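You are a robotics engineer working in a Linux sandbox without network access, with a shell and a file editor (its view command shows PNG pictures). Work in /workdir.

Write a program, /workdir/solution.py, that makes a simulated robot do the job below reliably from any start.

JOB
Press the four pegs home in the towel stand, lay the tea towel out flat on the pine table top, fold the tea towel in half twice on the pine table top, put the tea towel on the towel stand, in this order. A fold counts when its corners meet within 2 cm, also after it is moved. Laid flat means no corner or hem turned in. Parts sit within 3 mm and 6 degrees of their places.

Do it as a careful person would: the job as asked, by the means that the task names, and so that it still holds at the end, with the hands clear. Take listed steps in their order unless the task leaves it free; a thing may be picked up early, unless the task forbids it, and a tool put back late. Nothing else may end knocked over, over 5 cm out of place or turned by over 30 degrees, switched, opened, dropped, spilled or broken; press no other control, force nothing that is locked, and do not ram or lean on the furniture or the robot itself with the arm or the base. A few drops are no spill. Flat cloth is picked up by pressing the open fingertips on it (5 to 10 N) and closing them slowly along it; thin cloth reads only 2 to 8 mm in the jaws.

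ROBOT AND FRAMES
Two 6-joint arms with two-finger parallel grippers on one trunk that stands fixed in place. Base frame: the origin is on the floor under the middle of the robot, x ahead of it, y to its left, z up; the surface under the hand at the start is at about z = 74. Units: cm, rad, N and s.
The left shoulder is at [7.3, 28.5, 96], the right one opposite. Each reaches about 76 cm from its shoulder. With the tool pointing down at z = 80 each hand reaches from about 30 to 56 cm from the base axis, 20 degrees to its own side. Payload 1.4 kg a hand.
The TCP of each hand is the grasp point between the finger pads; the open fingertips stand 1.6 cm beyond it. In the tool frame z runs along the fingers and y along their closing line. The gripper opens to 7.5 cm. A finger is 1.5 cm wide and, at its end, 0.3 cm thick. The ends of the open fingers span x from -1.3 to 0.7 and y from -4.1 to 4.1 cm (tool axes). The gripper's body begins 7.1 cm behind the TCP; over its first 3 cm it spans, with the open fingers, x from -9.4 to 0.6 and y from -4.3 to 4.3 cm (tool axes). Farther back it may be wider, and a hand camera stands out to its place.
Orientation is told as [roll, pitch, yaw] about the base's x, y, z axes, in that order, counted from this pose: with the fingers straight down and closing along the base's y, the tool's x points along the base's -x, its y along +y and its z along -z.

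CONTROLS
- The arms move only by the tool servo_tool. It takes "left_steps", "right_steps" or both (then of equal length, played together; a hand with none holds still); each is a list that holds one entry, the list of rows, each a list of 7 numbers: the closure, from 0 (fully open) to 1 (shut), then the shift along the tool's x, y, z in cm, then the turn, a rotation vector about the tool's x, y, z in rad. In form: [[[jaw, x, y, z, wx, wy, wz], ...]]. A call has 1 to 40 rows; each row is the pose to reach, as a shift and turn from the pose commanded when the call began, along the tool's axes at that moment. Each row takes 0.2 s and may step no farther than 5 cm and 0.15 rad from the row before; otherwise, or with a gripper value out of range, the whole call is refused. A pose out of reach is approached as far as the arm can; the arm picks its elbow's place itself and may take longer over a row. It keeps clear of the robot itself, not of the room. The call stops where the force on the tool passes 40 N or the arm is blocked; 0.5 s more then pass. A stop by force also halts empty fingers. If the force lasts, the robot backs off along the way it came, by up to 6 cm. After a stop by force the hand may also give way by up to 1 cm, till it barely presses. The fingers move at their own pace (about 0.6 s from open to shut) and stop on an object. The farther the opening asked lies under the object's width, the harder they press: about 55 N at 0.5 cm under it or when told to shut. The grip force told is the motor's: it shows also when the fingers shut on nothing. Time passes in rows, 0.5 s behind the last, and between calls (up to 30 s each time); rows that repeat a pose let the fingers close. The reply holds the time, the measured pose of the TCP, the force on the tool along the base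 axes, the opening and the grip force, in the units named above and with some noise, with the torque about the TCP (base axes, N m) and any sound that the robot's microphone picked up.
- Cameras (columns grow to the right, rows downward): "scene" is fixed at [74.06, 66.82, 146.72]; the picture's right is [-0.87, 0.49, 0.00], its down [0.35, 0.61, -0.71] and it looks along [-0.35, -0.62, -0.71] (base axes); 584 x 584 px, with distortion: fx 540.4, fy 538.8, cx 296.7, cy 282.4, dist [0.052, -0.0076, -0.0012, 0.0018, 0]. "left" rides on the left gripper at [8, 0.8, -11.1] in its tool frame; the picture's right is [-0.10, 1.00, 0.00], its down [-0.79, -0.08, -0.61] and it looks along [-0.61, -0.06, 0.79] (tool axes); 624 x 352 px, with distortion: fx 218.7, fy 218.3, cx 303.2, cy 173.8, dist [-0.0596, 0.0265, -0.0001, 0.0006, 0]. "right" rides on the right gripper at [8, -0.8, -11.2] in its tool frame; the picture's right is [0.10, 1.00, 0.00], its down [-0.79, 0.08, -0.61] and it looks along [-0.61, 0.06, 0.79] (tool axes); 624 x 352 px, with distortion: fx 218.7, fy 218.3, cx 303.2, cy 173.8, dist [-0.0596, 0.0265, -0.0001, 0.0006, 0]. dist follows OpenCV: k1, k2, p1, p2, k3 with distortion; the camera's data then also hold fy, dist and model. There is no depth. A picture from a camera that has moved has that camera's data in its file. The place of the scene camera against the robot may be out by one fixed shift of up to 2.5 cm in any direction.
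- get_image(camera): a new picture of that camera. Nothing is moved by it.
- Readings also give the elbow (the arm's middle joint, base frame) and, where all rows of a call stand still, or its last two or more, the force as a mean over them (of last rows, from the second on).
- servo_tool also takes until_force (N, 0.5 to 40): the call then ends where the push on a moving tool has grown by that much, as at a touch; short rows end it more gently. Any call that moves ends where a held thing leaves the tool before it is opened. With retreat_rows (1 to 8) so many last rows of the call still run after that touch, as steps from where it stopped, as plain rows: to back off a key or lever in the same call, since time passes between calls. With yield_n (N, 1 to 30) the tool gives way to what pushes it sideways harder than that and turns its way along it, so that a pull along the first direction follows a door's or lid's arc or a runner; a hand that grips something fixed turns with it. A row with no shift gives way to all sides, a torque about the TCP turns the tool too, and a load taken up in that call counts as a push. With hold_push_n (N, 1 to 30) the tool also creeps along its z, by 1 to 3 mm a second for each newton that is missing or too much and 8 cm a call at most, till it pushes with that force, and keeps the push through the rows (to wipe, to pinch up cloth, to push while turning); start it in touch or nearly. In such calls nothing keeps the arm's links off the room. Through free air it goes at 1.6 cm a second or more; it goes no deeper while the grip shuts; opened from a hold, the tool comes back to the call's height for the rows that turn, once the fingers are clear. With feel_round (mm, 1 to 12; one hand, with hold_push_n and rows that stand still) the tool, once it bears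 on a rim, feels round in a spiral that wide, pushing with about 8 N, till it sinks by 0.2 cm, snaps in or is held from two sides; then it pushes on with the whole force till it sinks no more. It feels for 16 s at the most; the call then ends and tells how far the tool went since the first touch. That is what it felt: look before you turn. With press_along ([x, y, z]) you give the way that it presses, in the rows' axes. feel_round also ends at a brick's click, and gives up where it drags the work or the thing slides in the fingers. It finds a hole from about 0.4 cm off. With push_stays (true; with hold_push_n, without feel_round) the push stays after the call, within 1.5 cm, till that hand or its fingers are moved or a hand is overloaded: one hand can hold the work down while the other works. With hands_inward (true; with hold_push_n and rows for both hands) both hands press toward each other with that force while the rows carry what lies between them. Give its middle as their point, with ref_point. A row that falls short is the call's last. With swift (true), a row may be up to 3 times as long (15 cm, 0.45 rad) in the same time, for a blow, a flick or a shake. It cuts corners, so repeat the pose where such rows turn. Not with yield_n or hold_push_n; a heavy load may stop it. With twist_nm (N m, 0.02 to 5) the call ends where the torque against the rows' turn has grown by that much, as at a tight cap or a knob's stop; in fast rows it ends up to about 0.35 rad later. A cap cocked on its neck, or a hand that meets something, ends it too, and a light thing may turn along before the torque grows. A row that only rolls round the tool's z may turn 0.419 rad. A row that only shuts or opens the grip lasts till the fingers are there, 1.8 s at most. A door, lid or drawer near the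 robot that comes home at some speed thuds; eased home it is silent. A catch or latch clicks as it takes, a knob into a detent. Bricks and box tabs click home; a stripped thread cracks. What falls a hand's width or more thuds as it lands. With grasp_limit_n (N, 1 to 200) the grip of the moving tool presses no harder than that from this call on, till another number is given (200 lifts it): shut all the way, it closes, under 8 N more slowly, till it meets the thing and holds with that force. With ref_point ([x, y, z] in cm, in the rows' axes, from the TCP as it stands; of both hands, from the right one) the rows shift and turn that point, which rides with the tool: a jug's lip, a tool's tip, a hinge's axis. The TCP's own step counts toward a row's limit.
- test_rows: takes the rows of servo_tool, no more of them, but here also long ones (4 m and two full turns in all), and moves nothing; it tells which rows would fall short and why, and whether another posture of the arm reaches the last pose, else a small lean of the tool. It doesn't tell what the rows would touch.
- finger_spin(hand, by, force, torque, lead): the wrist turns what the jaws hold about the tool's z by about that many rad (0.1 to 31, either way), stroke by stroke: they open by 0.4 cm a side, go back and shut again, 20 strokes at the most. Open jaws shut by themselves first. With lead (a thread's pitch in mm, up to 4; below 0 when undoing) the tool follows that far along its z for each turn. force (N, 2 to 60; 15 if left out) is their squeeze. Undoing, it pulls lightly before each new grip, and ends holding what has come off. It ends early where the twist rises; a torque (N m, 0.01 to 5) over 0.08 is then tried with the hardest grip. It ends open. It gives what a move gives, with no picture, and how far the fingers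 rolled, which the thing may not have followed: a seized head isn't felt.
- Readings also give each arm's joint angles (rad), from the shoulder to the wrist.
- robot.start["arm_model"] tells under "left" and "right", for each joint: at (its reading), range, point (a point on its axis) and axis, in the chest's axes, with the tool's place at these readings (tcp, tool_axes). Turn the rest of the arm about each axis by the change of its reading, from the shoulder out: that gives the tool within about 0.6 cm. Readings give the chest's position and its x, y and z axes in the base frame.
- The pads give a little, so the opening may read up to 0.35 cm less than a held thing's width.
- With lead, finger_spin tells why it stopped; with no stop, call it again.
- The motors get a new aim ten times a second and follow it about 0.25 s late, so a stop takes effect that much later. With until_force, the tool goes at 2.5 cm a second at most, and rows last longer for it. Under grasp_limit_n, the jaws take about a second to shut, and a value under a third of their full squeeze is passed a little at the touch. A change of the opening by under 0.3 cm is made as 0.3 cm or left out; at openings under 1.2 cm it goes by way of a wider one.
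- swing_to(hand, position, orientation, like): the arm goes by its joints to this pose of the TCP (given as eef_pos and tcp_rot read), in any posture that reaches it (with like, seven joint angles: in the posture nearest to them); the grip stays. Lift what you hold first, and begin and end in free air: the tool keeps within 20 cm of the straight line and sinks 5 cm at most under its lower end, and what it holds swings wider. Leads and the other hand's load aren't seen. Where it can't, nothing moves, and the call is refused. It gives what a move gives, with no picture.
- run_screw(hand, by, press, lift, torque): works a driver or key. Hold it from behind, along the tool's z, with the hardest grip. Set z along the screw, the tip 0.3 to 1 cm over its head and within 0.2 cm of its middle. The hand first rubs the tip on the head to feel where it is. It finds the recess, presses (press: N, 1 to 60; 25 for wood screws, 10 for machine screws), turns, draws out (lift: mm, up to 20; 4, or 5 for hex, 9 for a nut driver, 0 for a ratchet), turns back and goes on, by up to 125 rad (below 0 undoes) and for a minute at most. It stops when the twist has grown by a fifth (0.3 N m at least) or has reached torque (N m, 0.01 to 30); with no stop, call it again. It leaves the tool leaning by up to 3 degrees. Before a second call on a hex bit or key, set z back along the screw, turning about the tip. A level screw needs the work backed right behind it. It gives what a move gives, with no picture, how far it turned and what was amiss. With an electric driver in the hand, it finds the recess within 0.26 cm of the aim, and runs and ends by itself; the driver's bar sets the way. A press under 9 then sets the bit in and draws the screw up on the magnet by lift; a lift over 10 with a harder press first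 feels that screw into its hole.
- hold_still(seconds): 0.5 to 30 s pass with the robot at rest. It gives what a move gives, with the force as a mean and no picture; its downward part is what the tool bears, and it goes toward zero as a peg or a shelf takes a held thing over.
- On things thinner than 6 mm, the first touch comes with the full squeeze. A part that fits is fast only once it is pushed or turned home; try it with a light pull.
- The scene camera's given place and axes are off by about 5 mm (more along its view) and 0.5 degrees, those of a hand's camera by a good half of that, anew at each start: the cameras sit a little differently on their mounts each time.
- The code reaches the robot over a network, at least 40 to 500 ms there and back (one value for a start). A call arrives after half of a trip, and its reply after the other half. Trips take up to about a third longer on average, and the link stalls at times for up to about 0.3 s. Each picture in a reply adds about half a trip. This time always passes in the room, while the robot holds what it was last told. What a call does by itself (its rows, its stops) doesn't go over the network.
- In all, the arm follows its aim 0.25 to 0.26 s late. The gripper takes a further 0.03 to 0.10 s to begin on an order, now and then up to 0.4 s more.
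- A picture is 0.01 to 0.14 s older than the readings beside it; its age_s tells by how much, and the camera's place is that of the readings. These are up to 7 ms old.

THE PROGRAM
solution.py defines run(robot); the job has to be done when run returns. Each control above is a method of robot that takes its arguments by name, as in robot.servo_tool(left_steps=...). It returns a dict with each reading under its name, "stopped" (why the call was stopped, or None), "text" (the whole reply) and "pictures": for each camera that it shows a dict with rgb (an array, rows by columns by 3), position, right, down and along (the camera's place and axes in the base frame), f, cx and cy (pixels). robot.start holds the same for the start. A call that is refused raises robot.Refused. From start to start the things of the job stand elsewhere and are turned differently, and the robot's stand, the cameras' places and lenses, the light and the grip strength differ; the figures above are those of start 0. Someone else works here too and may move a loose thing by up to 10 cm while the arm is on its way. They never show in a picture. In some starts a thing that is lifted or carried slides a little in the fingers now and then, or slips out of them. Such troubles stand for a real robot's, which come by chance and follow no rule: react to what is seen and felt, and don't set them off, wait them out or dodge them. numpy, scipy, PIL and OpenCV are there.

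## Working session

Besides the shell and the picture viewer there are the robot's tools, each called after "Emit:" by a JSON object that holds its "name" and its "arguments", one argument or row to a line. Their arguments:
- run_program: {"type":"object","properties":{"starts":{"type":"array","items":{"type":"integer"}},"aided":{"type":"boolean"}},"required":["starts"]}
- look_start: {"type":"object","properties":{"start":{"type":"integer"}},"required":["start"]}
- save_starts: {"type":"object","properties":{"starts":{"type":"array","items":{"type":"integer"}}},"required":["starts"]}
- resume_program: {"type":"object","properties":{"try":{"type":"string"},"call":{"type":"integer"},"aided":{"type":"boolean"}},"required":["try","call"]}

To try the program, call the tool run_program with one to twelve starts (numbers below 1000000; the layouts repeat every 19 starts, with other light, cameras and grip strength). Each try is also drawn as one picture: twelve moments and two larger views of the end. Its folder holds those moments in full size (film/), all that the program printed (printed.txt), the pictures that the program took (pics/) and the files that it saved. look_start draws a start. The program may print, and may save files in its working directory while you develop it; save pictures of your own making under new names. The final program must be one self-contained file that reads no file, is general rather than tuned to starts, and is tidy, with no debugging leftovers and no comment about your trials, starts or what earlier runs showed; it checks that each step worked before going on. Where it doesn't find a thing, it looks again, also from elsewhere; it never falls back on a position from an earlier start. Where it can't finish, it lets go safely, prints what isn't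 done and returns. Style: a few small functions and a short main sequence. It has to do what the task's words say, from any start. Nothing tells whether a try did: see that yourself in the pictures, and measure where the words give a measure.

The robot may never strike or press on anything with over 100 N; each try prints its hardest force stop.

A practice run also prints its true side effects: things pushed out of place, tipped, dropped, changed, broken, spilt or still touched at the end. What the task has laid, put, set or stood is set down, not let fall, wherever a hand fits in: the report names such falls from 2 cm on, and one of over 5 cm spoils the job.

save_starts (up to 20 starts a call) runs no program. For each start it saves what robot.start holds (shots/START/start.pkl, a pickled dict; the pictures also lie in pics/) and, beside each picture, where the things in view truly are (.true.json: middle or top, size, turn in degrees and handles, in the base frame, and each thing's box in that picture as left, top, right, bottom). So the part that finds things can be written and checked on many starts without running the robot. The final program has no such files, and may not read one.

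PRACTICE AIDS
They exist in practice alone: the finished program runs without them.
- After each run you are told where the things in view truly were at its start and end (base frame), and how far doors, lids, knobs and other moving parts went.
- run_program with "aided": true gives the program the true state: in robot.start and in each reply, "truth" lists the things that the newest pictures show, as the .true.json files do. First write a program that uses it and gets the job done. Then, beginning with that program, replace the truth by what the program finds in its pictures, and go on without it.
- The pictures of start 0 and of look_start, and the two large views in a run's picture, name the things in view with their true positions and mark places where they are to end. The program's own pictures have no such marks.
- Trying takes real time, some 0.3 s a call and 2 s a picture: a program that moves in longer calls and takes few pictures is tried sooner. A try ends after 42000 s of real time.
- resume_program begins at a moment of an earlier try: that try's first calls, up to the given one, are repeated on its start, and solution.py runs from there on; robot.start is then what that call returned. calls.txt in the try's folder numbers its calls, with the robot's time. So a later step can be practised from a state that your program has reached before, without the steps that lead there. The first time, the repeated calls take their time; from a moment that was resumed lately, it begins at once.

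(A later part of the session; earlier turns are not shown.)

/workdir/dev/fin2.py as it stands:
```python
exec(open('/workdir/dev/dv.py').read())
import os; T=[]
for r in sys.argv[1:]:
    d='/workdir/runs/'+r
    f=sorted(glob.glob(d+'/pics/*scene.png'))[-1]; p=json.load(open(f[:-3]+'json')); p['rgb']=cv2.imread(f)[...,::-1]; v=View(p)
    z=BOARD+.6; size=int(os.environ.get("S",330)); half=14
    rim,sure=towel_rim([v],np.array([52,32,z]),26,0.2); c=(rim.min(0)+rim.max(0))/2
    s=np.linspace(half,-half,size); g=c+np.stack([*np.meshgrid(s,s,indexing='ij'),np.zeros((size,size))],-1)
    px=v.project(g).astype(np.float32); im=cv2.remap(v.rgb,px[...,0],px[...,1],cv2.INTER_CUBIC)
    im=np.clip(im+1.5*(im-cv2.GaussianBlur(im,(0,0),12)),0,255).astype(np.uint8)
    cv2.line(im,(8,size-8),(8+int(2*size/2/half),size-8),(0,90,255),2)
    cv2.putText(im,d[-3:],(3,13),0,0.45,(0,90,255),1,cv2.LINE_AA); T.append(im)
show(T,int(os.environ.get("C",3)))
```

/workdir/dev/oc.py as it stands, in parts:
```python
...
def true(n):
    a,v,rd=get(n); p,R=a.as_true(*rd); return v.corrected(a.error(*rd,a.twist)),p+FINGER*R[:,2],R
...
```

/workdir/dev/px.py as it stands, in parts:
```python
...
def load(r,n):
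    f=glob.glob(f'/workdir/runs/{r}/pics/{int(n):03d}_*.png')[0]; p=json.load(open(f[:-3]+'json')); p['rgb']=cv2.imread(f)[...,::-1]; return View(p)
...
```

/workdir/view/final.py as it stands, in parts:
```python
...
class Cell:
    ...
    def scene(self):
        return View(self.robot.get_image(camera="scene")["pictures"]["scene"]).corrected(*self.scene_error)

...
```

```bash
cd /workdir; cat src/p8_towel.py
```

```text
# ---------------------------------------------------------------- taking and leaving cloth

def holds_cloth(arm):
    return 0.02 < arm.width() < 0.9


def check_held(*arms):
    if not all(map(holds_cloth, arms)):
        raise Trouble("the towel slipped out of the fingers")


def sight_corner(arm, guess, inward, facing):
    """Looks from straight above for the corner near guess. Gives its tip."""
    for height, ahead, aside in ((8, 4.5, 0), (10, 2, 2), (10, 2, -3), (12, 7, 0)):
        tip = guess + height * UP + ahead * way(facing) + (1 + aside) * way(inward)
        arm.move(arm.placed(tip, lean(facing, -10) @ hand(facing), margins=[1.0]), jaw=0.5)
        found = find_corner(arm.look(), guess, inward, 4 + abs(aside))
        if found is not None:
            return found
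    raise Trouble("a corner of the towel is not to be seen")


def look_again(arm, corner, inward, spread=4.0):
    """Where a corner lies that may have shifted; where it was last seen if it is covered."""
    seen = find_corner(arm.look(), corner, inward, spread)
    return corner if seen is None else seen


def pinch_pose(arm, edge, inward, facing, inset, gap=0.8):
    """One fingertip on the table just outside the cloth's edge, the other on the cloth; and the jaw for that."""
    middle = at(edge, TABLE) + (inset - gap) / 2 * way(inward)
    for tilt in sorted(range(-20, 42, 2), key=abs):
        turn = lean(inward, 3) @ lean(facing, tilt) @ hand(facing)
        point = middle - FINGER * turn[:, 2] - np.interp(tilt, [-8, 0, 8], [-0.3, 0.17, 0.65]) * turn[:, 0]
        if arm.reaches(point, turn) and arm.reaches(point + 3 * UP, turn):
            return point, turn, 1 - (inset + gap) / OPENING
    raise Trouble("a corner of the towel is out of reach")


def close_slowly(arm, pose):
    play({arm: [pose] * 6}, {arm: np.linspace(arm.jaw, 1, 6)[1:]})


def press_down(arm, point, turn, jaw):
    """Presses the fingertips on what lies at this pose. Gives the point aimed at."""
    arm.move(*((point + h * UP, turn) for h in (6, 2.5, 1.5)), jaw=jaw)
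    point = point - 0.6 * at(arm.pose()[0] - point, 0)
    arm.move((point + 0.7 * UP, turn), arm.pressing(point - 0.3 * UP, turn, 8), step=1.5)
    return point


def pinch(arm, point, turn, jaw):
    """Presses the open fingertips down, closes them along the cloth and lifts it a little."""
    point = press_down(arm, point, turn, jaw)
    close_slowly(arm, arm.goal())
    arm.move((point + 2 * UP, turn), step=2, jaw=1.0)
    return holds_cloth(arm) and arm.width() > 0.075


def pinch_corner(arm, guess, inward, facing):
    for inset in (2.6, 2.8, 3.1, 2.8):
        corner = sight_corner(arm, guess, inward, facing)
        play = GEAR_PLAY * np.sin(np.radians(facing - heading(corner - arm.root))) ** 2 * way(facing)
        if pinch(arm, *pinch_pose(arm, corner - play, inward, facing, inset)):
            return
    raise Trouble("the towel could not be pinched up")


def press_on(arm, place, turn, jaw):
    """Sets the fingertips on the cloth, firmly enough to draw it along."""
    point = tip_at(place, turn)[0]
    arm.move((point + 8 * UP, turn), (point + 1.4 * UP, turn), jaw=jaw, step=2.5)
    settle({arm: place}, (1, 1, 0))
    arm.move(arm.pressing(at(arm.goal()[0], point[2]), turn, 5), step=0.8)
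    arm.pressed = point, turn


def draw(vectors, escort=None):
    """Hands that press on the cloth draw all that lies under them along; the escort goes to its pose meanwhile."""
    ends, poses = {}, dict(escort or {})
    for arm, vector in vectors.items():
        point, turn = arm.pressed = arm.pressed[0] + vector, arm.pressed[1]
        ends[arm] = arm.tip() + vector + max(0.42 - 0.1 * norm(vector), 0) * unit(vector)
        poses[arm] = arm.pressing(point + unit(vector), turn, 5)
    together(poses, step=0.8)
    settle(ends, (1, 1, 0))


def lift_off(arm):
    arm.move((arm.pose()[0] + 6 * UP, arm.pressed[1]), step=2)


def slide(arm, start, vector, facing, jaw):
    press_on(arm, start, arm.placed(start, hand(facing))[1], jaw)
    draw({arm: vector})
    lift_off(arm)


def iron(arm, places, facing, jaw):
    """Presses the cloth flat at these places."""
    for place in places:
        point, turn = arm.placed(place, hand(facing))
        arm.move((press_down(arm, point, turn, jaw) + 5 * UP, turn), step=2)


def iron_corner(arm, corner, inward, facing):
    corner = sight_corner(arm, corner, inward, facing)
    iron(arm, [corner + inset * way(inward) + 0.3 * UP for inset in (4.0, 2.8)], facing, 0.8)


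def scoop(arm, lip, overhang, inward, side):
    """Brings the lower finger up under the cloth that juts out at lip and closes, so that no layer is pushed in.

    Gives the place on the cloth up to which the fingertips reach."""
    def lower_finger(out, up, jaw=0.0):
        across = np.cos(np.radians(tilt)) * way(inward) + np.sin(np.radians(tilt)) * UP
        return lip - out * way(inward) + up * UP + (1 - jaw) * OPENING / 2 * across

    for tilt in range(37, 10, -3):
        turn = lean(inward, tilt) @ hand(inward + side)
        below = np.clip(OPENING * np.sin(np.radians(tilt)) - 1.2, 2, 3.2)
        start = max(overhang + 1.2 - below * np.tan(np.radians(tilt)), 1.0)
        path = [tip_at(lower_finger(*place), turn) for place in ((4.5, 3), (4.5, 0), (start + 1.6, -below))]
        if arm.can_take(*((point - 0.9 * way(inward) - 0.4 * UP, turn) for point, _ in path)):
            break
    arm.move(*path, jaw=0.0, step=1.5)
    for out, up, arm.jaw in ((start, -below, 0), (0.6 * start + 0.3, -0.4 - below / 2, 0.16), (0.7, -0.75, 0.32),
                             (0.3, 0.3, 0.45)):
        settle({arm: lower_finger(out, up, arm.jaw)}, steps=5)
    reached, (point, turn) = arm.tip() - lower_finger(0, 0, arm.jaw) + lip, arm.goal()
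    play({arm: [(point + 0.3 * k * UP, turn) for k in range(1, 7)]}, {arm: np.linspace(arm.jaw, 1, 6)[1:]})
    arm.grip(1.0)
    return at(reached, TABLE)


def jut_out(arm, edge, corner, diagonal, facing, wanted, single):
    """Slides a corner until it juts out over an edge of the table. Gives its tip, its heading and the overhang."""
    point, normal = edge
    inset, height, jaw = (3.8, 0.1, 1.0) if single else (8, 0.5, 0.5)
    for attempt in range(5):
        corner = sight_corner(arm, corner, diagonal, facing)
        diagonal = hem_headings(arm.view, corner, diagonal).mean() if single else diagonal
        overhang = measure_overhang(arm.view, corner, point, normal)
        if -0.25 - 0.1 * attempt < overhang - wanted < 0.27 + 0.03 * attempt or attempt == 4:
            return corner, diagonal, overhang
        miss = (overhang - wanted) * way(normal)
        start = at(corner, TABLE + height) + inset * way(diagonal)
        slide(arm, start + max((point - start) @ way(normal) + 0.7, 0) * way(normal), miss, facing, jaw)
        corner = corner + miss


def back_out(arm, inward):
    """Opens the empty fingers and takes them back from the table's edge and up."""
    arm.shift(-1.2 * UP, jaw=0.45)
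    point, turn = arm.goal()
    arm.move(*((point - 3.5 * way(inward) + height * UP, turn) for height in (1, 8)), step=1.5)


def lay_back(arm, tip):
    """Lays the held layers down with the fingertips over tip."""
    tip = at(tip, TABLE + 1.8)
    arm.move(tip_at(tip + UP, arm.goal()[1]), step=1.5)
    settle({arm: tip}, steps=5)
    let_go(arm)


def grip_at_edge(arm, edge, corner, diagonal, inward, side, layers):
    """Takes so many layers by the faces of a corner, at an edge of the table given by a point and its inward heading.

    Gives the way from the corner to the fingertips and the corner's heading."""
    normal, facing = edge[1], inward + side
    for wanted in np.array([2.1, 2.3, 2.45, 2.55]) + 0.15 * (layers > 2):
        corner, diagonal, overhang = jut_out(arm, edge, corner, diagonal, facing, wanted, layers == 1)
        middle = way(np.clip(diagonal, inward - 4, inward + 25))
        clear = 0.5 * abs(np.tan(np.radians(inward - normal)))
        lip = at(corner, TABLE) + overhang / (middle @ way(normal)) * middle - clear * way(inward)
        log('edge grip', arm.side, overhang, diagonal, inward)
        depth = at(scoop(arm, lip, (lip - corner) @ way(inward), inward, side) - corner, 0)
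        left_behind = None if layers == 1 else find_left_behind(arm.look(), *arm.pose(), corner, diagonal)
        if not holds_cloth(arm):
            log('RETRY scoop', arm.width())
            back_out(arm, inward)
        elif left_behind is not None:
            log('RETRY left behind', left_behind - corner)
            corner = left_behind
            lay_back(arm, corner + depth + 0.7 * way(inward))
            iron_corner(arm, corner, diagonal, facing)
        else:
            return depth, diagonal
    raise Trouble("the towel's layers could not all be gripped")


def eased(arm):
    """The commanded pose less the pull on the cloth, by which the hand would spring away on opening."""
    point, turn = arm.goal()
    lag = at(point - arm.pose()[0], 0)
    log('lag', arm.side, lag)
    return point - max(norm(lag) - 0.8, 0) * unit(lag), turn


def let_go(*arms):
    """Opens a little, and each hand in turn backs off along the corner it held, which lays that down."""
    together({arm: eased(arm) for arm in arms})
    together({arm: arm.goal() for arm in arms}, jaw=0.72)
    for arm in arms:
        point, turn = arm.pose()[0], arm.goal()[1]
        out, upright = unit(at(-turn[:, 1] * np.sign(turn[2, 1]), 0)), hand(heading(-turn[:, 0]))
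        tip = point + FINGER * turn[:, 2] + 3 * out
        arm.move(arm.placed(tip + 0.6 * UP, between((tip, turn), (tip, upright), 0.5)[1]),
                 arm.placed(tip + 8 * UP, upright), step=1.5)
        arm.make_way()


def lay_onto(cell, tips, course, path, corner=None):
    """Brings the held corners back against course and down, with the fingertips to their places, and lets go.

    The path tells how far ahead and how high the hands pass, and how much higher the right one does.
    If the corner under the right hand is given, both hands go by a last look at it."""
    def places(ahead, height, higher=0.0):
        return {arm: at(tip + shift, TABLE + height + higher * (arm is cell.right)) + ahead * way(course)
                for arm, (tip, _) in tips.items()}

    def poses(*place):
        return {arm: arm.placed(tip, tips[arm][1], margins=[2.3, 1.0]) for arm, tip in places(*place).items()}

    shift = np.zeros(3)
    together(*(poses(*place) for place in path), step=1.5)
    if corner is not None:
        shift = look_again(cell.right, corner, course + 45, 3.5) - corner
    together(poses(0.5, 1.7), step=1.5)
    settle(places(0, 1.8), steps=5)
    check_held(*tips)
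    let_go(cell.right, cell.left)


# ---------------------------------------------------------------- the towel

SPREAD_AT = np.array([46.0, -18.5, TABLE])  # the middle of the near hem when the towel is laid out
SPREAD_COURSE, FOLD_COURSE, SECOND_COURSE = 12, 70, -14  # the headings along which it is laid out and folded
HEM_HALF = TOWEL_WIDTH / 2 - 1.35  # from the middle of a hem to the fingertips that hold its corner
CREASE_LEAD = 2.0  # in the second fold, the hand on the creased end leads the other one by so much
LEAST_SPAN = 14.8  # between the hands in the second fold, so that the end they hold has no slack
CORNER_ANGLE = 98  # between the hems of a flat corner, seen from its rounded tip


def locate_towel(cell, z=TABLE):
    """The towel's corners, anticlockwise from the near left one, and the area it covers."""
    views = [cell.scene()]
    cell.left.hide_in(views[0])
    cell.right.hide_in(views[0])
    for arm, place, tilt in ((cell.right, [46, -24, 103], 40), (cell.right, [36, -30, 98], 10),
                             (cell.left, [38, 22, 101], 20), (None, None, None)):
        found = find_towel(views, z)
        if found is not None:
            return found
        if arm is not None:
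            arm.move(arm.placed(np.array(place), lean(0, tilt) @ hand(0)))
            views.append(matched(arm.look(), views[0], z))
            cell.park(arm)
    raise Trouble("the towel is not to be seen")


def check_folded(cell, z, share, longest):
    """Makes sure that the towel at height z covers no more than this share of its area. Gives its middle."""
    (corners, area), most = find_towel([cell.scene()], z) or (None, 0), share * TOWEL_WIDTH * TOWEL_LENGTH
    if area < 0.68 * most:  # an arm may hide a part of it
        cell.park(cell.left, cell.right)
        corners, area = locate_towel(cell, z)
        cell.left.make_way()
        cell.right.make_way()
    log('folded', area / 1360, norm(corners - np.roll(corners, -1, 0)))
    if area > most or norm(corners - np.roll(corners, -1, 0)).max() > longest:
        raise Trouble("the towel's layers do not lie on each other")
    return corners.mean(0)


def lies_flat(corners, area, slack):
    """Whether the towel shows its whole area and no side is short by more than slack; the free far hem by less."""
    short = [TOWEL_WIDTH, TOWEL_LENGTH] * 2 - norm(corners - np.roll(corners, -1, 0))
    return all(short < slack * np.array([1, 1, 0.6, 1])) and area > 0.92 * TOWEL_WIDTH * TOWEL_LENGTH


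def shake_out(cell):
    """Swings the towel back and forth by its near corners, throws it out and draws it back down on the table."""
    left, right, course = cell.left, cell.right, SPREAD_COURSE

    def held(ahead, height, forward=None):
        if forward is None:
            forward = min(np.interp(ahead, [-10, 28], [58, 88]), np.interp(height, [20, 33, 41], [55, 80, 90]))
        middle, side = SPREAD_AT + ahead * way(course) + height * UP, 12 + 23 * min(height / 20, 1)
        turns = (lean(course, forward) @ lean(course - 90, tilt) @ hand(course - 90) for tilt in (side, 0))
        return {arm: arm.placed(middle + sign * (HEM_HALF - 0.5) * way(course + 90), turn, course, [1.0])
                for arm, sign, turn in zip((left, right), (1, -1), turns)}

    def low(ahead, height, tilt):
        middle = SPREAD_AT + ahead * way(course) + height * UP
        return {arm: arm.placed(middle + sign * HEM_HALF * way(course + 90),
                                lean(course - sign * 45, tilt) @ hand(course - 90 - sign * 45))
                for arm, sign in ((left, 1), (right, -1))}

    together(held(3, 20, 20), held(0, 44), held(16.3, 44.7), step=3.5, rest=8)
    check_held(left, right)
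    swing = [held(*place) for place in ((4.3, 44.7), (-7.7, 44.7), (4.6, 40), (17, 38.8), (29.3, 41.3), (28.9, 35.6),
                                        (26.6, 27.1), (20.6, 18.4), (18.6, 15.4))]
    play({arm: [station[arm] for station in swing] for arm in (left, right)}, swift=True)
    together(held(14, 15.4, 45), low(7, 12, 29), low(2.5, 6, 19), low(0, 1.5, 15), step=3)
    together({arm: arm.goal() for arm in (left, right)}, jaw=0.6)
    together({arm: (arm.goal()[0] + 8 * UP, arm.goal()[1]) for arm in (left, right)}, step=2)


def take_near_corners(cell):
    """The right hand takes its corner at the table's right edge, then the left hand takes its own at the near edge."""
    left, right, corners = cell.left, cell.right, locate_towel(cell)[0]
    course = heading(corners[2:].sum(0) - corners[:2].sum(0))
    first, second = sight_corner(right, corners[0], course - 45, 45), sight_corner(right, corners[1], course + 45, -30)
    goal = at([48, cell.side_edge[0][1] + 0.5], TABLE)
    beside, inset = goal + [-3, 28.5, 0], 3.7 * way(course - 61) + 0.1 * UP
    farthest = max(first, beside, key=lambda place: norm(place - left.root))
    press_on(left, first + inset, left.placed(farthest + inset, hand(-55), margins=[3.0])[1], 1.0)
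    press_on(right, second + 3.2 * way(course + 45) + 0.1 * UP, right.placed(goal + 3 * way(0), hand(-30))[1], 1.0)
    draw({left: beside - first, right: goal - second})
    lift_off(right)
    grips = {right: grip_at_edge(right, cell.side_edge, goal, course + 45, 60, -90, 1)}
    right.shift(3 * UP, step=2)
    for goal, other in ((cell.spot + [12, 9.5, 0], [22, -18.5, 8]), (cell.spot + [1, 6, 0], [20, -13, 9])):
        draw({left: goal - beside}, {right: right.placed(cell.spot + other, right.goal()[1])})
        beside = goal
    lift_off(left)
    grips[left] = grip_at_edge(left, (cell.spot, 0), goal, -35, 0, -90, 1)
    left.shift(3 * UP + 3 * way(0), step=2)
    return grips


def lay_flat(cell):
    """Shakes the towel out by two corners until it lies flat."""
    for slack in (2.0, 2.4, 2.8, 3.4):
        try:
            take_near_corners(cell)
            shake_out(cell)
            cell.park(cell.left, cell.right)
            if lies_flat(*locate_towel(cell), slack):
                return
        except Trouble as trouble:
            log('RETRY flat', trouble)
            print(f"Laying the towel out again: {trouble}.")
            stand_back(cell)
    raise Trouble("the towel does not come to lie flat")


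def survey(cell, find, facing, places):
    """What find makes of the right hand's picture, at the first of these places that shows it."""
    for place in places:
        cell.right.move(cell.right.placed(np.array(place), lean(facing, -12) @ hand(facing)))
        found = find(cell.right.look())
        if found is not None:
            return found
    raise Trouble("the table's edges and the tray are not to be seen")


def find_room(cell):
    """Finds the table's right edge, and the spot on its near edge with room between the tray and the stand."""
    above_tray = [41, -30, 97], [45, -25, 97], [38, -34, 97], [43, -27, 103]
    tray = survey(cell, find_tray, 90, above_tray)
    edge = survey(cell, lambda view: find_edge(view, [31, -31], 0), 90, above_tray)[0]
    cell.side_edge = survey(cell, lambda view: find_edge(view, [48, -45], 90), -30,
                            ([51, -45, 86], [49, -42, 92], [53, -47, 90])), 90
    cell.park(cell.right)
    across = way(FOLD_COURSE)
    least = (tray @ across).max() + 4
    most = (square(cell.locate_stand(), BOARD_HALF, TABLE) @ across).min() - TOWEL_LENGTH / 2 - 3.5
    chosen = min(max(least, np.array([edge, -7.5, 0]) @ across), most)
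    cell.spot = np.array([edge, (chosen - edge * across[0]) / across[1], TABLE])
    log('room', cell.spot, cell.side_edge[0])


def hem_held(cell, middle, course, ahead, height, forward, askew=0):
    """The poses in which the hands hold the near hem across course, so far ahead of middle and so high."""
    middle, half = middle + ahead * way(course) + height * UP, (HEM_HALF - 1.4) * way(course + 90)
    outward = np.interp(course, [SPREAD_COURSE, FOLD_COURSE], [SPREAD_COURSE, -40])
    return {cell.left: cell.left.placed(middle + half, lean(outward, 0.8 * forward) @ hand(course - 90 - askew)),
            cell.right: cell.right.placed(middle - half - np.interp(height, [15, 36], [0, 1.5]) * UP,
                                          lean(course, forward) @ hand(course - 90))}


def lift_towel(cell):
    """Hangs the towel from its near corners. Gives how each hand holds its corner."""
    grips = take_near_corners(cell)
    together(hem_held(cell, SPREAD_AT, FOLD_COURSE - 35, -4, 20, 20),
             hem_held(cell, SPREAD_AT, FOLD_COURSE - 30, -2, 42, 45), step=2.5)
    return grips


def flat_corner(arm, guess, inward, slack):
    """The tip of the corner near guess, or None; and whether its hems meet at a right angle, within slack."""
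    tip = find_corner(arm.look(), guess, inward, 7)
    return tip, tip is not None and abs(np.ptp(hem_headings(arm.view, tip, inward)) - CORNER_ANGLE) < slack


def trail_lower_half(cell, slack):
    """Trails the hanging towel's lower half on the table from the chosen spot on. Gives its two corners."""
    aim, course = cell.spot, FOLD_COURSE
    for _ in range(6):
        held = partial(hem_held, cell, aim + TOWEL_WIDTH / 2 * way(course - 90), course)
        together(held(3, 41, 40), held(-5, 43, 40), step=2.5, rest=3)
        together(held(-5, 41.4, 40), held(5, 37.7, 40), held(12.5, 31.5, 40), held(19, 24.6, 40), held(23.5, 18.2, 35),
                 held(13.7, 11.5, -3, 14), step=2)
        check_held(cell.left, cell.right)
        near, near_flat = flat_corner(cell.left, cell.spot + way(0), FOLD_COURSE - 45, slack)
        if near is None:
            continue
        far, far_flat = flat_corner(cell.right, near + TOWEL_WIDTH * way(FOLD_COURSE - 90), FOLD_COURSE + 45, slack)
        miss, veer = cell.spot - near, 0 if far is None else FOLD_COURSE - 90 - heading(far - near)
        log('landed', near_flat, far_flat, miss, veer)
        placed = -1.7 < miss[0] < 1.3 and abs(miss[1]) < 1.8 and abs(veer) < 4
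        if placed and near_flat and far_flat and norm(far - near) > TOWEL_WIDTH - 1.5:
            return near, far
        aim, course = aim + 0.8 * miss, course + 0.7 * veer
    raise Trouble("the towel's lower half does not come to lie straight")


def roll_crease(cell, near, far):
    """Draws the upper half out and brings it back towards the lower half's corners, till the bend lies halfway.

    Gives where the corners lie then, and how far the lower half turned along, as it does if the right side is slack."""
    course = heading(far - near) + 90
    held = partial(hem_held, cell, (near + far) / 2 + 0.5 * way(course + 90), course - 4)
    together(held(23, 18.2, 35), held(13.9, 11.5, -3, 14), step=2)
    check_held(cell.left, cell.right)
    near, far = look_again(cell.left, near, course - 45), look_again(cell.right, far, course + 45)
    return near, far, course - 90 - heading(far - near)


def begin_first_fold(cell):
    """Lifts the flat towel and trails half of it down again; lays it flat anew if that fails."""
    def begin(slack):
        return lift_towel(cell), *roll_crease(cell, *trail_lower_half(cell, slack))

    for slack in (12, 20):
        try:
            return begin(slack)
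        except Trouble as trouble:
            log('RETRY fold', trouble)
            print(f"Beginning the fold again: {trouble}.")
            stand_back(cell)
            lay_flat(cell)
    return begin(35)


def fold_once(cell):
    """Lays the towel's near corners on its far ones and presses the crease.

    The right side goes higher, the more so if it is slack, so that its bend rolls and does not drag the lower half."""
    left, right = cell.left, cell.right
    grips, near, far, turned = begin_first_fold(cell)
    course, tips = heading(far - near) + 90, {}
    for arm, corner, diagonal in ((right, far + 1.0 * way(course - 90) - 0.4 * way(course), course + 45),
                                  (left, near + 0.3 * way(course + 90) + 2.95 * way(course), course - 45)):
        depth, was = grips[arm]
        tips[arm] = (corner + rot(np.radians(diagonal - was) * UP) @ depth + 0.3 * way(diagonal),
                     lean(diagonal, 31) @ hand(diagonal - 92))
    higher = np.interp(turned, [1, 5], [2.0, 3.3])
    lay_onto(cell, tips, course, ((7, 7, higher), (3.4, 3.8, 0.65 * higher), (1.4, 2, 0.22 * higher)))
    crease = near + (TOWEL_LENGTH / 2 - 1.7) * way(course) + 0.2 * UP
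    iron(left, [crease + d * way(course - 90) for d in (15, 9, 3.2)], course - 180, 0.6)
    left.make_way()
    check_folded(cell, TABLE + 0.3, 0.58, TOWEL_WIDTH + 4)
    cell.open_corner = near, course - 45


def ends_held(cell, span, aim, ahead, height, skew=0):
    """The poses in which the hands hold an end of the once folded towel, the right one so far ahead of aim."""
    left, right, course = cell.left, cell.right, SECOND_COURSE
    tip = aim + ahead * way(course) + height * UP
    return {right: right.placed(tip, lean(course + 90, 25) @ hand(course + 100), margins=[1.5]),
            left: left.placed(tip + span * way(course + 90) - skew * way(course),
                              lean(course - 90, 30) @ hand(course + 75))}


def trail_over_edge(cell, span):
    """Hangs the once folded towel over the table's edge and draws its lower half up on the table.

    Gives that half's open corner and the heading of its length."""
    spot, course, across = cell.spot, SECOND_COURSE, way(SECOND_COURSE + 90)
    aim, pull = spot + across, 29.5
    for _ in range(5):
        held = partial(ends_held, cell, span, aim)
        together(held(3, 12), held(1, 24), held(-7.5, 34), step=2.5, rest=3)
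        together(held(-7.5, 25), held(0.5, 24), held(9.5, 20, 0.5), held(17.5, 13, 0.8), held(pull - 4, 7, 0.8),
                 held(pull, 5, 0.8), held(pull - 5, 10), held(pull - 11, 12, 1.0), step=2)
        check_held(cell.left, cell.right)
        corner = find_corner(cell.right.look(), spot, course + 45, 11)
        end = find_corner(cell.left.look(), spot + 0.8 * UP + (TOWEL_LENGTH / 2 - 1) * across, course - 45, 11)
        if corner is not None:
            miss = spot + [1, 0.5, 0] - corner
            if end is not None and miss[0] < 1.7 and abs(miss[1]) < 3:
                return corner, heading(end - corner) - 90
            aim, pull = aim + 0.8 * miss[1] * across, pull + max(miss[0], 0)
    raise Trouble("the towel's lower half does not come to lie on the table")


def fold_again(cell):
    """Takes one end of the once folded towel by its open corner and its crease, and lays it on the other end."""
    left, right, (corner, diagonal) = cell.left, cell.right, cell.open_corner
    depth, _ = grip_at_edge(right, (cell.spot, 0), corner, diagonal, 0, 90, 2)
    turn = right.goal()[1]
    crease = at(right.tip() - depth, TABLE + 0.6) + (TOWEL_LENGTH / 2 - 0.6) * way(diagonal + 45)
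    right.move(tip_at(at(right.tip(), TABLE + 2.2), lean(90, 14) @ turn))
    pinch_corner(left, crease, diagonal - 80, diagonal + 10)
    span = max((left.tip() - right.tip()) @ way(diagonal + 45), LEAST_SPAN)
    corner, course = trail_over_edge(cell, span + 0.9)
    tip = corner + depth + 1.2 * way(0) - 0.6 * way(course + 90)
    creased_end = tip + span * way(course + 90) - CREASE_LEAD * way(course)
    lay_onto(cell, {left: (creased_end, lean(course - 35, 25) @ hand(course + 55)), right: (tip, turn)},
             course, ((9.7, 10), (4.3, 7.7), (2, 5.6), (0.9, 4)), corner)
    iron_corner(left, corner, course + 45, course - 45)
    left.make_way()
    check_folded(cell, TABLE + 0.6, 0.32, TOWEL_LENGTH / 2 + 5)
    cell.open_corner = corner, course + 45


def trail(arm, middle, course, hanging, places, **options):
    """Takes the held corners through places: how far ahead and left of middle, how high, how much leaning.

    The towel faces along course where it lies, and along hanging where it hangs."""
    def pose(ahead, aside, height, forward):
        facing = np.interp(height, [2, 10], [course, hanging])
        return arm.placed(at(middle, BOARD + height) + ahead * way(course) + aside * way(course + 90),
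                          lean(facing, forward) @ hand(facing - 90))

    arm.move(*(pose(*place) for place in places), **options)


def put_on_stand(cell):
    """The left hand takes all four corners, lowers the towel onto the stand and draws it out towards itself.

    Coming down steeply, askew and a little to the left keeps the creased ends together and spreads them out."""
    arm, (corner, diagonal), stand = cell.left, cell.open_corner, cell.locate_stand()
    inward = min(diagonal, 15)
    grip_at_edge(arm, (cell.spot, 0), corner, diagonal, inward, -90, 4)
    trail(arm, arm.tip(), inward, inward, ((2, 0, 3, 35), (6, 0, 10, 20), (12, 0, 30, 20)), step=2.5)
    stand = follow_stand(cell.scene(), stand)
    outward = heading(at(stand, 0) - 8 * way(0) - arm.root)
    course = np.clip(stand[2], outward - 8, outward + 45)
    middle = at(stand, BOARD) - 2.4 * way(course + 90)
    over_stand = partial(trail, arm, middle, course, max(course - 22, outward - 15))
    over_stand(((10, 0, 31, 20), (13.5, 0, 27, 20)), step=2.5, rest=4)
    check_held(arm)
    over_stand(((14, 2.8, 22, 20), (13, 5.5, 16, 15), (11, 5.5, 10, 15), (4.5, 3, 4.5, 25), (-4, 0.5, 2.8, 35),
                (-8.6, 0, 1.2, 40)), step=2)
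    let_go(arm)
    iron_corner(arm, middle - 11.5 * way(course), course, course - 90)
    arm.make_way()
    if norm((check_folded(cell, BOARD + 0.6, 0.34, TOWEL_LENGTH / 2 + 5) - stand)[:2]) > 6.5:
        raise Trouble("the towel does not lie in the middle of the stand")
```

```bash
cd /workdir; grep -n "BOARD\|PEG" src/p1_base.py src/p3_find.py | head -30; sed -n 1,200p src/p6_cell.py; ls; ls shots | head -40; cat dev/x_m.py | tail -70
```

```text
src/p1_base.py:16:TABLE, TRAY_FLOOR, BOARD = 74.0, 74.4, 75.7  # heights; BOARD is the top of the stand's square board
src/p1_base.py:17:BOARD_HALF, HOLE_HALF, HOLE_RADIUS = 14.0, 12.25, 0.92
src/p1_base.py:18:PEG_LENGTH, PEG_RADIUS = 6.0, 0.9
src/p1_base.py:19:NEAREST_PEG = 31.0  # the least x at which a peg rests on the table
src/p3_find.py:18:    rim = BOARD_HALF * out + np.tile(np.linspace(-1, 1, 14), 4)[:, None] * (BOARD_HALF - 0.7) * np.cross(UP, out)
src/p3_find.py:21:    return top - (BOARD - TABLE) * facing[..., None] * UP
src/p3_find.py:34:    found = fit_board(view, partial(board_outline, view.eye), [54, 32, BOARD, 0], [17, 24, 0, 47], [2.5, 2.5, 3, 5])
src/p3_find.py:35:    return None if found is None else np.r_[view.slide(found[:3], BOARD)[:2], found[3]]
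src/p3_find.py:41:        return edge_merit(view, board_outline(view.eye, np.insert(stand, 2, BOARD)[None]), browner_inside, 1).mean()
src/p3_find.py:57:    side = PEG_RADIUS * unit(np.cross(axes, eye - middles))
src/p3_find.py:58:    near, half = np.cross(side, axes), PEG_LENGTH / 2 - 0.05
src/p3_find.py:80:    rise = PEG_LENGTH / 2 * UP
src/p3_find.py:88:    grid = np.array([[(x, y, TABLE + 1) for x in np.arange(NEAREST_PEG, 66, 0.4)]
src/p3_find.py:110:                            for view in views], (0, 2)) * (v[:, 0] > NEAREST_PEG)
src/p3_find.py:116:    standing, lying = sighted(PEG_LENGTH / 2, lambda _: UP, peg_edge), sighted(PEG_RADIUS, way, lit_peg_edge)
src/p3_find.py:123:    rim = np.roll(peg_outline(view.eye, (foot + PEG_LENGTH / 2 * UP)[None], UP)[0], 2, axis=0)[:13]
src/p3_find.py:146:        peg_rim = np.hypot(np.minimum(du, 0), dv) - PEG_RADIUS * (1 + np.maximum(du, 0) / distance)


# ---------------------------------------------------------------- the workplace

class Cell:
    """Both arms, the scene camera and what has been seen of the workplace."""

    def __init__(self, robot):
        self.robot, self.left, self.right = robot, Arm(robot, "left"), Arm(robot, "right")
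        self.scene_error = np.eye(4), np.zeros(3)
        self.stand = None  # its x, y and heading
        self.spot = None  # the place on the table's near edge where the towel's corners are gripped
        self.side_edge = None  # a point of the table's right edge, and the heading from there into the table
        self.open_corner = None  # where the folded towel's corners meet, and the heading from there into the cloth

    def scene(self):
        return View(self.robot.get_image(camera="scene")["pictures"]["scene"]).corrected(*self.scene_error)

    def park(self, *arms, jaw=None):
        move({arm: [arm.outward(at([29, 0.85 * arm.root[1]], 99), 10)] for arm in arms}, jaw)
        for arm in arms:
            arm.anchor()

    def stand_views(self):
        yield self.scene()
        for place, tilt in (([30, 26, 104], 20), ([36, 42, 106], 25), ([38, 14, 102], 20)):
            self.left.move(self.left.outward(place, tilt))
            yield self.left.look()

    def locate_stand(self):
        for view in self.stand_views():
            self.stand = find_stand(view)
            if self.stand is not None:
                return self.stand
        raise Trouble("the stand is not to be seen")


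def sight_holes(view, stand):
    """The middles of the stand's holes as a view shows them whose camera may be turned and shifted a little."""
    def askew(points, v):
        return view.eye + v[:, None, 3:] + (points - view.eye) @ rot(v[:, :3])

    outline = partial(askew, board_outline(view.eye, np.insert(stand, 2, BOARD)[None])[0])
    error = fit_board(view, outline, np.zeros(6), np.repeat([0.17, 2], 3), np.repeat([0.04, 2], 3))
    guesses = [] if error is None else askew(square(stand, HOLE_HALF, BOARD), error[None])[0]
    holes = [find_hole(view, guess, 1.6, least=0.25) for guess in guesses]
    return np.array([hole for hole in holes if hole is not None]).reshape(-1, 3)


def solve_mounts(stand, sightings):
    """Fits the stand, a twist for each of the three cameras and a shift for each picture to the holes seen."""
    def misses(values):
        holes = square(values[:3], HOLE_HALF, BOARD)
        twists, shifts = values[3:12].reshape(3, 3), values[12:].reshape(-1, 3)
        errors = [twists / [[0.008], [0.07], [0.07]]]
        for (camera, error, view, seen), shift in zip(sightings, shifts):
            nearest = holes[norm(seen[:, None] - square(stand, HOLE_HALF, BOARD)).argmin(1)]
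            errors += [(view.corrected(error(twists[camera]), shift).project(nearest) - view.project(seen)) / 0.5,
                       shift / (0.3 if camera else 1.5)]
        return np.concatenate([np.ravel(error) for error in errors])

    result = least_squares(misses, np.r_[stand, np.zeros(9 + 3 * len(sightings))], loss="soft_l1", x_scale="jac")
    log('shifts', result.x[15:])
    return result.x[:3], result.x[3:12].reshape(3, 3), result.x[12:15], result.cost


def calibrate(cell):
    """Measures from the stand's holes how the scene camera and the wrists truly sit."""
    left, right = cell.left, cell.right
    for veer in (0, -14, 14):
        cell.park(left, right, jaw=1.0)
        stand, sightings = cell.locate_stand(), []
        for arm, place, tilt in ((right, [35, stand[1] - 32, 100], 32), (right, [42, stand[1] - 29, 94], 42),
                                 (left, [30, stand[1] - 9, 101], 17), (left, [35, stand[1] + 10, 97], 20)):
            if arm is left:
                cell.park(right)
            facing = heading(at(stand, 0) - place) + veer
            arm.move((np.array(place), lean(facing, tilt) @ hand(facing)))
            view = arm.look()
            sightings.append((1 + (arm is right), partial(arm.error, *arm.reading()), view, sight_holes(view, stand)))
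        cell.park(left)
        view = cell.scene()
        sightings.insert(0, (0, partial(motion, view.eye), view, sight_holes(view, stand)))
        stand, twists, shift, cost = solve_mounts(stand, sightings)
        counts = [len(sighting[3]) for sighting in sightings]
        log("calibration", stand, np.degrees(twists), shift, cost, counts, truth('towel stand')[:1] and truth('towel stand')[0]['centre'])
        if cost < 45 and min(sum(counts[1:3]), sum(counts[3:])) >= 5:
            cell.stand, cell.scene_error = stand, (motion(view.eye, twists[0]), shift)
            left.twist, right.twist = twists[1:]
            return
    raise Trouble("the cameras could not be matched to the stand")
__pycache__
build.sh
dev
pics
runs
shots
solution.py
src
src_108
src_114
src_119
src_120
src_121
src_123
src_124
src_125
src_126
src_127
src_131
src_132
src_137
src_138
src_148
src_bak28
start0
view
0
1
10
11
12
13
14
15
16
17
18
2
3
323
324
325
326
327
328
330
331
332
333
334
335
336
337
338
339
340
341
342
343
344
345
346
347
348
349
350

END = [(-8.6, 0, 1.2, 40)]
CUR = [(13.5, 0, 27, 20), (14, 2.8, 22, 20), (13, 5.5, 16, 15), (11, 5.5, 10, 15), (4.5, 3, 4.5, 25), (-4, 0.5, 2.8, 35)]
SLACK = [(13, 2, 27, 20), (13, 7, 22, 20), (10.5, 12, 16, 15), (8, 12, 10, 15), (2, 8, 4.5, 25), (-4.5, 3, 2.8, 35)]
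TAUT = [(13, 1, 27, 20), (12.5, 6, 24, 25), (8, 10.5, 20, 20), (2, 8.5, 14, 20), (-3.5, 4.2, 8, 25), (-6.8, 1.4, 3.5, 35)]
MID = [(13.5, 1, 27, 20), (13.5, 5, 23, 20), (11, 9, 18, 15), (6, 8.5, 12, 15), (0, 5, 6, 25), (-5, 1.8, 3, 35)]
upright = lambda P: [(*p[:3], f) for p, f in zip(P, (0, 0, -5, -5, 15, 30))]
VARS = [('cur', None, -22, CUR), ('curL', 80, -22, CUR), ('slack', 64, -10, SLACK), ('taut', 64, -15, TAUT), ('mid', 68, -15, MID), ('mid45', 68, -45, MID),
        ('midUp', 68, -15, upright(MID)), ('slackUp30', 64, -30, upright(SLACK))]
def put_on_stand(cell):
    arm, (corner, diagonal), stand = cell.left, cell.open_corner, cell.locate_stand()
    inward = min(diagonal, 15); T = {}; size = 200
    def own(): return np.array(truth('tea towel')[0]['own_corners'])
    with contextlib.suppress(Exception): log('fold2 own', own())
    grip_at_edge(arm, (cell.spot, 0), corner, diagonal, inward, -90, 4)
    trail(arm, arm.tip(), inward, inward, ((2, 0, 3, 35), (6, 0, 10, 20), (12, 0, 30, 20)), step=2.5)
    stand = follow_stand(cell.scene(), stand)
    outward = heading(at(stand, 0) - 8 * way(0) - arm.root)
    def shot(name, course, half=14.5):
        v = cell.scene(); m = at(stand, BOARD + 0.6) + 1.0 * way(course); s = np.linspace(half, -half, size)
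        px = v.project(m + s[:, None, None] * way(course - 40) + s[None, :, None] * way(course + 50)).astype(np.float32); im = cv2.remap(v.rgb, px[..., 0], px[..., 1], cv2.INTER_CUBIC)
        im = np.clip(im + 1.5 * (im - cv2.GaussianBlur(im, (0, 0), size / 25)), 0, 255).astype(np.uint8)
        cv2.line(im, (8, size - 8), (8 + int(size / half), size - 8), (0, 90, 255), 2); cv2.putText(im, f'{name} {len(T)}', (3, 12), 0, 0.45, (0, 255, 255), 1, cv2.LINE_AA); T[name] = im
        cv2.imwrite('lay.png', np.hstack([T.get(n[0], im * 0) for n in VARS])[..., ::-1])
        with contextlib.suppress(Exception): t = truth('tea towel')[0]; log('lay', name, course, t['top_z'], t['lies_open'], t['centre'], t['corners'], own())
    k = int(abs(arm.twist[0]) * 1e5) % len(VARS); order = VARS[k:] + VARS[:k]
    for name, dc, veer, P in order:
        course = np.clip(stand[2], outward - 8, outward + 45) if dc is None else stand[2] + dc
        middle = at(stand, BOARD) - 2.4 * way(course + 90)
        over = partial(trail, arm, middle, course, max(course + veer, outward - 15))
        try:
            over(((10, 0, 31, P[0][3]), P[0]), step=2.5, rest=4); over(P[1:] + END, step=2); shot(name, course)
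        except Trouble as t: log(name, 'failed', t); arm.anchor()
        if name != order[-1][0]: trail(arm, middle, course, course, [(-6, 0, 4, 35), (-2, 0, 11, 20), (5, 0, 31, 20)], step=2.5)
    let_go(arm)
    iron_corner(arm, middle - 11.5 * way(course), course, course - 90)
    arm.make_way()
    log('off', norm((check_folded(cell, BOARD + 0.6, 0.34, TOWEL_LENGTH / 2 + 5) - stand)[:2]))
```

```bash
cd /workdir; ls -d */187* */*/187* 2>/dev/null | head -3; for d in $(ls -d */187_start* 2>/dev/null); do echo $d; grep -h "room\|landed" $d/printed.txt; done
```

```text
runs/187_start376
runs/187_start384
runs/187_start388
runs/187_start376
runs/187_start384
runs/187_start388
runs/187_start389
runs/187_start390
runs/187_start391
runs/187_start395
runs/187_start397
runs/187_start398
runs/187_start399
runs/187_start400
runs/187_start404
```

```bash
cd /workdir; cat runs/187_start390/printed.txt | head -40; ls runs/187_start390; for d in runs/187_start*; do echo $d; grep -h "room\|landed\|calibration" $d/*.txt $d/*.log 2>/dev/null | cut -c1-150; done
```

```text
Stopped because the towel could not be pinched up. Not done: fold it in half again; put it on the stand.
real s 1421
calls.txt
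film
film.png
fits.pk
log.txt
pics
printed.txt
solution.py
v001_scene.pkl
v002_right.pkl
v003_right.pkl
v004_left.pkl
v005_left.pkl
v006_scene.pkl
v007_scene.pkl
v008_right.pkl
v009_right.pkl
v010_right.pkl
v011_scene.pkl
v012_left.pkl
v013_left.pkl
v014_left.pkl
v015_left.pkl
v016_left.pkl
v017_left.pkl
v018_left.pkl
v019_scene.pkl
v020_right.pkl
v021_right.pkl
v022_right.pkl
v023_scene.pkl
v024_left.pkl
v025_left.pkl
v026_left.pkl
v027_left.pkl
v028_left.pkl
v029_left.pkl
v030_left.pkl
v031_scene.pkl
v032_right.pkl
v033_right.pkl
v034_right.pkl
v035_scene.pkl
v036_left.pkl
v037_left.pkl
v038_left.pkl
v039_left.pkl
v040_left.pkl
v041_left.pkl
v042_left.pkl
v043_scene.pkl
v044_right.pkl
v045_right.pkl
v046_right.pkl
v047_right.pkl
v048_scene.pkl
v049_left.pkl
v050_left.pkl
v051_left.pkl
v052_left.pkl
v053_left.pkl
v054_left.pkl
v055_left.pkl
v056_right.pkl
v057_right.pkl
v058_right.pkl
v059_scene.pkl
v060_scene.pkl
v061_right.pkl
v062_right.pkl
v063_right.pkl
v064_right.pkl
v065_right.pkl
v066_left.pkl
v067_left.pkl
v068_scene.pkl
v069_scene.pkl
v070_right.pkl
v071_right.pkl
v072_right.pkl
v073_right.pkl
v074_left.pkl
v075_left.pkl
v076_left.pkl
v077_right.pkl
v078_left.pkl
v079_right.pkl
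v080_scene.pkl
v081_right.pkl
v082_right.pkl
v083_right.pkl
v084_left.pkl
v085_left.pkl
v086_left.pkl
v087_left.pkl
runs/187_start376
  30.4 c18 p6 calibration [52.14, 41.22, -14.01] [[-0.07, 0.33, 0.22], [-0.6, -4.13, -0.05], [0.68, -3.91, 4.78]] [0.33, 0.55, -0.77] 6.01 [4, 4, 4, 3
 332.1 c239 p60 room [29.19, -7.5, 74.0] [48.0, -45.02, 74.0]
 622.0 c434 p86 landed True True [-1.24, 0.25, 0.0] -0.86
runs/187_start384
  33.1 c18 p6 calibration [52.27, 23.83, -26.45] [[0.21, 0.03, -0.14], [2.26, -0.78, -2.65], [-0.26, -1.07, -1.57]] [-0.35, 0.54, -1.19] 4.86 [4, 4, 4
 375.9 c240 p60 room [29.53, -9.37, 74.0] [48.0, -44.9, 74.0]
 682.0 c424 p82 landed True True [-0.65, 0.83, 0.0] 1.25
runs/187_start388
  30.1 c18 p6 calibration [50.24, 29.92, 17.42] [[0.03, -0.0, 0.27], [-0.81, 2.63, 2.05], [1.96, -1.47, -1.47]] [-0.18, -0.86, -1.08] 5.86 [4, 3, 4, 4
 325.6 c229 p59 room [28.89, -8.32, 74.0] [48.0, -44.81, 74.0]
 588.2 c396 p78 landed False True [-1.83, -1.28, 0.0] 7.0
 602.8 c402 p80 landed False True [0.16, 0.79, 0.0] -0.95
 617.1 c408 p82 landed False True [-0.1, -0.4, 0.0] -0.06
 631.6 c414 p84 landed True True [0.9, 1.26, 0.0] -2.5
runs/187_start389
  32.6 c18 p6 calibration [50.37, 35.45, -5.38] [[0.18, -0.12, 0.02], [0.74, 2.31, -0.76], [1.25, 2.64, 0.45]] [0.48, -0.37, -0.61] 8.01 [4, 3, 4, 3, 
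 344.1 c229 p59 room [29.31, -7.5, 74.0] [48.0, -44.88, 74.0]
 637.0 c414 p80 landed True True [-1.92, -0.17, 0.0] -1.94
 651.6 c420 p82 landed True True [0.13, -0.14, 0.0] 1.84
runs/187_start390
  28.7 c18 p6 calibration [52.07, 29.4, 15.41] [[0.05, -0.1, 0.04], [0.41, 3.89, 0.14], [1.5, 1.12, -2.61]] [0.65, 0.05, -0.86] 4.11 [4, 3, 4, 4, 3] [
 299.7 c229 p59 room [29.85, -8.27, 74.0] [48.0, -45.36, 74.0]
 540.5 c396 p77 landed True True [-1.65, -1.58, 0.0] 2.69
runs/187_start391
  29.2 c18 p6 calibration [51.72, 37.47, -10.29] [[-0.49, 0.12, 0.16], [-2.05, -3.01, -1.78], [-0.19, 6.15, -2.54]] [0.47, -1.28, -1.25] 5.92 [4, 4, 4
 306.8 c233 p60 room [29.58, -7.5, 74.0] [48.0, -45.17, 74.0]
 566.7 c416 p81 landed True False [0.52, 0.5, 0.0] -1.52
 580.3 c422 p83 landed False True [-2.06, -0.71, 0.0] 4.05
 593.9 c428 p85 landed False True [-0.08, 0.06, 0.0] -1.04
 607.5 c434 p87 landed True True [1.03, 0.83, 0.0] -2.0
runs/187_start395
  30.9 c18 p6 calibration [52.15, 41.07, -14.19] [[0.04, 0.43, -0.01], [-0.48, -4.44, -0.09], [0.32, -3.57, 4.59]] [0.57, -0.31, -0.35] 7.53 [4, 4, 4,
 343.2 c238 p59 room [29.18, -7.5, 74.0] [48.0, -44.81, 74.0]
 620.9 c416 p78 landed True True [-3.49, -0.14, 0.0] -6.85
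 635.1 c422 p80 landed True True [0.35, 0.22, 0.0] 1.12
runs/187_start397
  33.0 c18 p6 calibration [49.32, 34.47, 16.07] [[0.01, -0.16, 0.26], [-1.07, 2.5, -0.34], [-0.24, 4.04, -2.09]] [1.19, -0.27, -0.42] 4.47 [4, 3, 4, 4
 356.1 c236 p61 room [29.91, -7.5, 74.0] [48.0, -45.44, 74.0]
 639.8 c412 p82 landed True True [-1.62, -0.65, 0.0] -1.22
runs/187_start398
  28.6 c18 p6 calibration [51.32, 35.89, 22.09] [[0.25, -0.05, 0.18], [0.85, 0.39, 1.42], [0.79, -0.48, -6.61]] [0.71, 0.01, -0.53] 4.81 [4, 3, 4, 4, 
 310.9 c233 p59 room [29.51, -7.5, 74.0] [48.0, -44.81, 74.0]
 577.1 c417 p80 landed True True [-2.67, 1.26, 0.0] -3.89
 590.8 c423 p82 landed True True [-0.3, -0.42, 0.0] 0.33
runs/187_start399
  30.4 c18 p6 calibration [47.96, 27.47, -3.01] [[-0.09, -0.31, 0.12], [-0.52, -2.6, 2.92], [-0.16, -0.22, -3.09]] [0.49, 0.54, -0.33] 11.48 [4, 4, 4,
 324.6 c237 p59 room [29.77, -9.44, 74.0] [48.0, -45.02, 74.0]
 580.8 c404 p79 landed True True [-3.57, -0.7, 0.0] -5.17
 594.6 c410 p81 landed True True [0.18, 1.26, 0.0] -0.56
runs/187_start400
  32.5 c18 p6 calibration [52.22, 34.21, -20.58] [[-0.1, 0.08, 0.25], [-1.16, 4.51, 2.85], [2.46, 0.02, -0.32]] [0.78, -0.13, -0.23] 6.94 [4, 4, 4, 3,
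 349.2 c230 p59 room [29.19, -7.5, 74.0] [48.0, -45.75, 74.0]
 634.8 c409 p79 landed True True [0.21, 0.08, 0.0] 4.41
 649.6 c415 p81 landed True True [-0.14, -0.17, 0.0] 1.07
runs/187_start404
  31.4 c18 p6 calibration [49.84, 34.21, 20.88] [[-0.28, 0.43, 0.1], [-0.45, 4.29, -1.95], [0.29, 2.65, 1.35]] [0.22, -0.22, -1.27] 5.08 [4, 3, 3, 4, 
 349.9 c232 p60 room [29.78, -7.5, 74.0] [48.0, -45.27, 74.0]
 609.4 c390 p77 landed True True [-1.09, -0.85, 0.0] -0.68
```

```bash
cd /workdir; cat > dev/room2.py <<'E'
import json,glob,numpy as np
a=np.array([np.cos(np.radians(70)),np.sin(np.radians(70))])
for s in range(19):
    f=glob.glob(f'shots/{s}/**/*scene.true.json',recursive=True)[0]; T=json.load(open(f))
    T=T if isinstance(T,list) else T.get('things',T)
    if s==0: print([ (t['name'],list(t)) for t in T][:8]); print([t for t in T if 'tray' in t['name'] or 'stand' in t['name']])
    def box(t,h=None):
        c=np.array(t.get('centre',t.get('top'))[:2]); y=np.radians(t.get('yaw_deg',t.get('yaw',0))); h=np.array(t['size'][:2])/2 if h is None else np.array([h,h])
        R=np.array([[np.cos(y),-np.sin(y)],[np.sin(y),np.cos(y)]]); return np.array([c+R@(h*[i,j]) for i in(-1,1) for j in(-1,1)]),c,np.degrees(y)
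    try:
        st,c,y=box([t for t in T if t['name']=='towel stand'][0],14); tr=box([t for t in T if 'tray' in t['name']][0])[0]
        out=np.degrees(np.arctan2(c[1]-28.5,c[0]-8-7.3))
        print(s,'least %.1f default %.1f most %.1f'%((tr@a).max()+4,np.array([29.5,-7.5])@a,(st@a).min()-20-3.5),c,round(y),'outward',round(out))
    except Exception as e: print(s,e)
E
python3 dev/room2.py; grep -n "TOWEL_LENGTH *=\|TOWEL_WIDTH," src/*.py | head
```

```text
[('towel stand', ['name', 'centre', 'size', 'yaw', 'tilt', 'foot_top_z', 'box']), ('pine peg', ['name', 'centre', 'size', 'yaw', 'tilt', 'foot_top_z', 'box']), ('pine peg', ['name', 'centre', 'size', 'yaw', 'tilt', 'foot_top_z', 'box']), ('pine peg', ['name', 'centre', 'size', 'yaw', 'tilt', 'foot_top_z', 'box']), ('pine peg', ['name', 'centre', 'size', 'yaw', 'tilt', 'foot_top_z', 'box']), ('tea towel', ['name', 'centre', 'corners', 'top_z', 'own_corners', 'lies_open', 'box']), ('pine table top', ['name', 'top', 'size', 'yaw']), ('towel stand', ['name', 'top', 'size', 'yaw'])]
[{'name': 'towel stand', 'centre': [47.8, 27.0, 74.8], 'size': [28.0, 28.0, 1.7], 'yaw': -93.0, 'tilt': 0, 'foot_top_z': [74.0, 75.7], 'box': [207, 295, 456, 510]}, {'name': 'towel stand', 'top': [47.8, 27.0, 75.7], 'size': [27.0, 27.0], 'yaw': -93.0}, {'name': 'peg tray', 'centre': [36.3, -27.6, 74.6], 'size': [22.0, 9.0, 1.2], 'yaw': -88.0, 'tilt': 0, 'foot_top_z': [74.0, 75.2], 'box': [204, 158, 280, 220]}]
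0 least 2.4 default 3.0 most 0.7 [47.8 27. ] -93 outward -3
1 least -1.2 default 3.0 most 11.9 [51.6 34. ] -111 outward 9
2 least 2.6 default 3.0 most 13.5 [49.7 41.4] -82 outward 21
3 least -1.0 default 3.0 most 6.2 [51.1 34.1] -65 outward 9
4 least 1.6 default 3.0 most 1.7 [52.1 24.2] -116 outward -7
5 least -0.6 default 3.0 most 5.8 [49.5 34.2] -69 outward 9
6 least 2.5 default 3.0 most 8.7 [50.  33.9] -97 outward 9
7 least -0.9 default 3.0 most 12.2 [48.9 41. ] -74 outward 20
8 least 2.4 default 3.0 most 2.5 [50.2 30.3] -72 outward 3
9 least -1.1 default 3.0 most 9.9 [50.  35.6] -95 outward 12
10 least 2.9 default 3.0 most 2.3 [51.4 29.5] -75 outward 2
11 least 1.2 default 3.0 most 13.0 [51.5 37.4] -100 outward 14
12 least -1.6 default 3.0 most 7.0 [51.6 34.6] -71 outward 10
13 least 2.5 default 3.0 most 4.9 [51.1 26.8] -111 outward -3
14 least -1.1 default 3.0 most 5.5 [52.2 27.8] -106 outward -1
15 least 3.2 default 3.0 most 17.4 [51.7 41.1] -104 outward 19
16 least -1.3 default 3.0 most 11.2 [49.5 39.2] -81 outward 17
17 least -0.7 default 3.0 most 5.9 [49.2 34.2] -74 outward 10
18 least 1.8 default 3.0 most 8.0 [51.1 36. ] -68 outward 12
src/p8_towel.py:281:    short = [TOWEL_WIDTH, TOWEL_LENGTH] * 2 - norm(corners - np.roll(corners, -1, 0))
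```

```bash
cd /workdir; S=330 C=4 python3 dev/fin2.py 185_start395 185_start400 183_start391 185_start403 185_start397 185_start399 185_start404 185_start405
```

```text
(no output)
```

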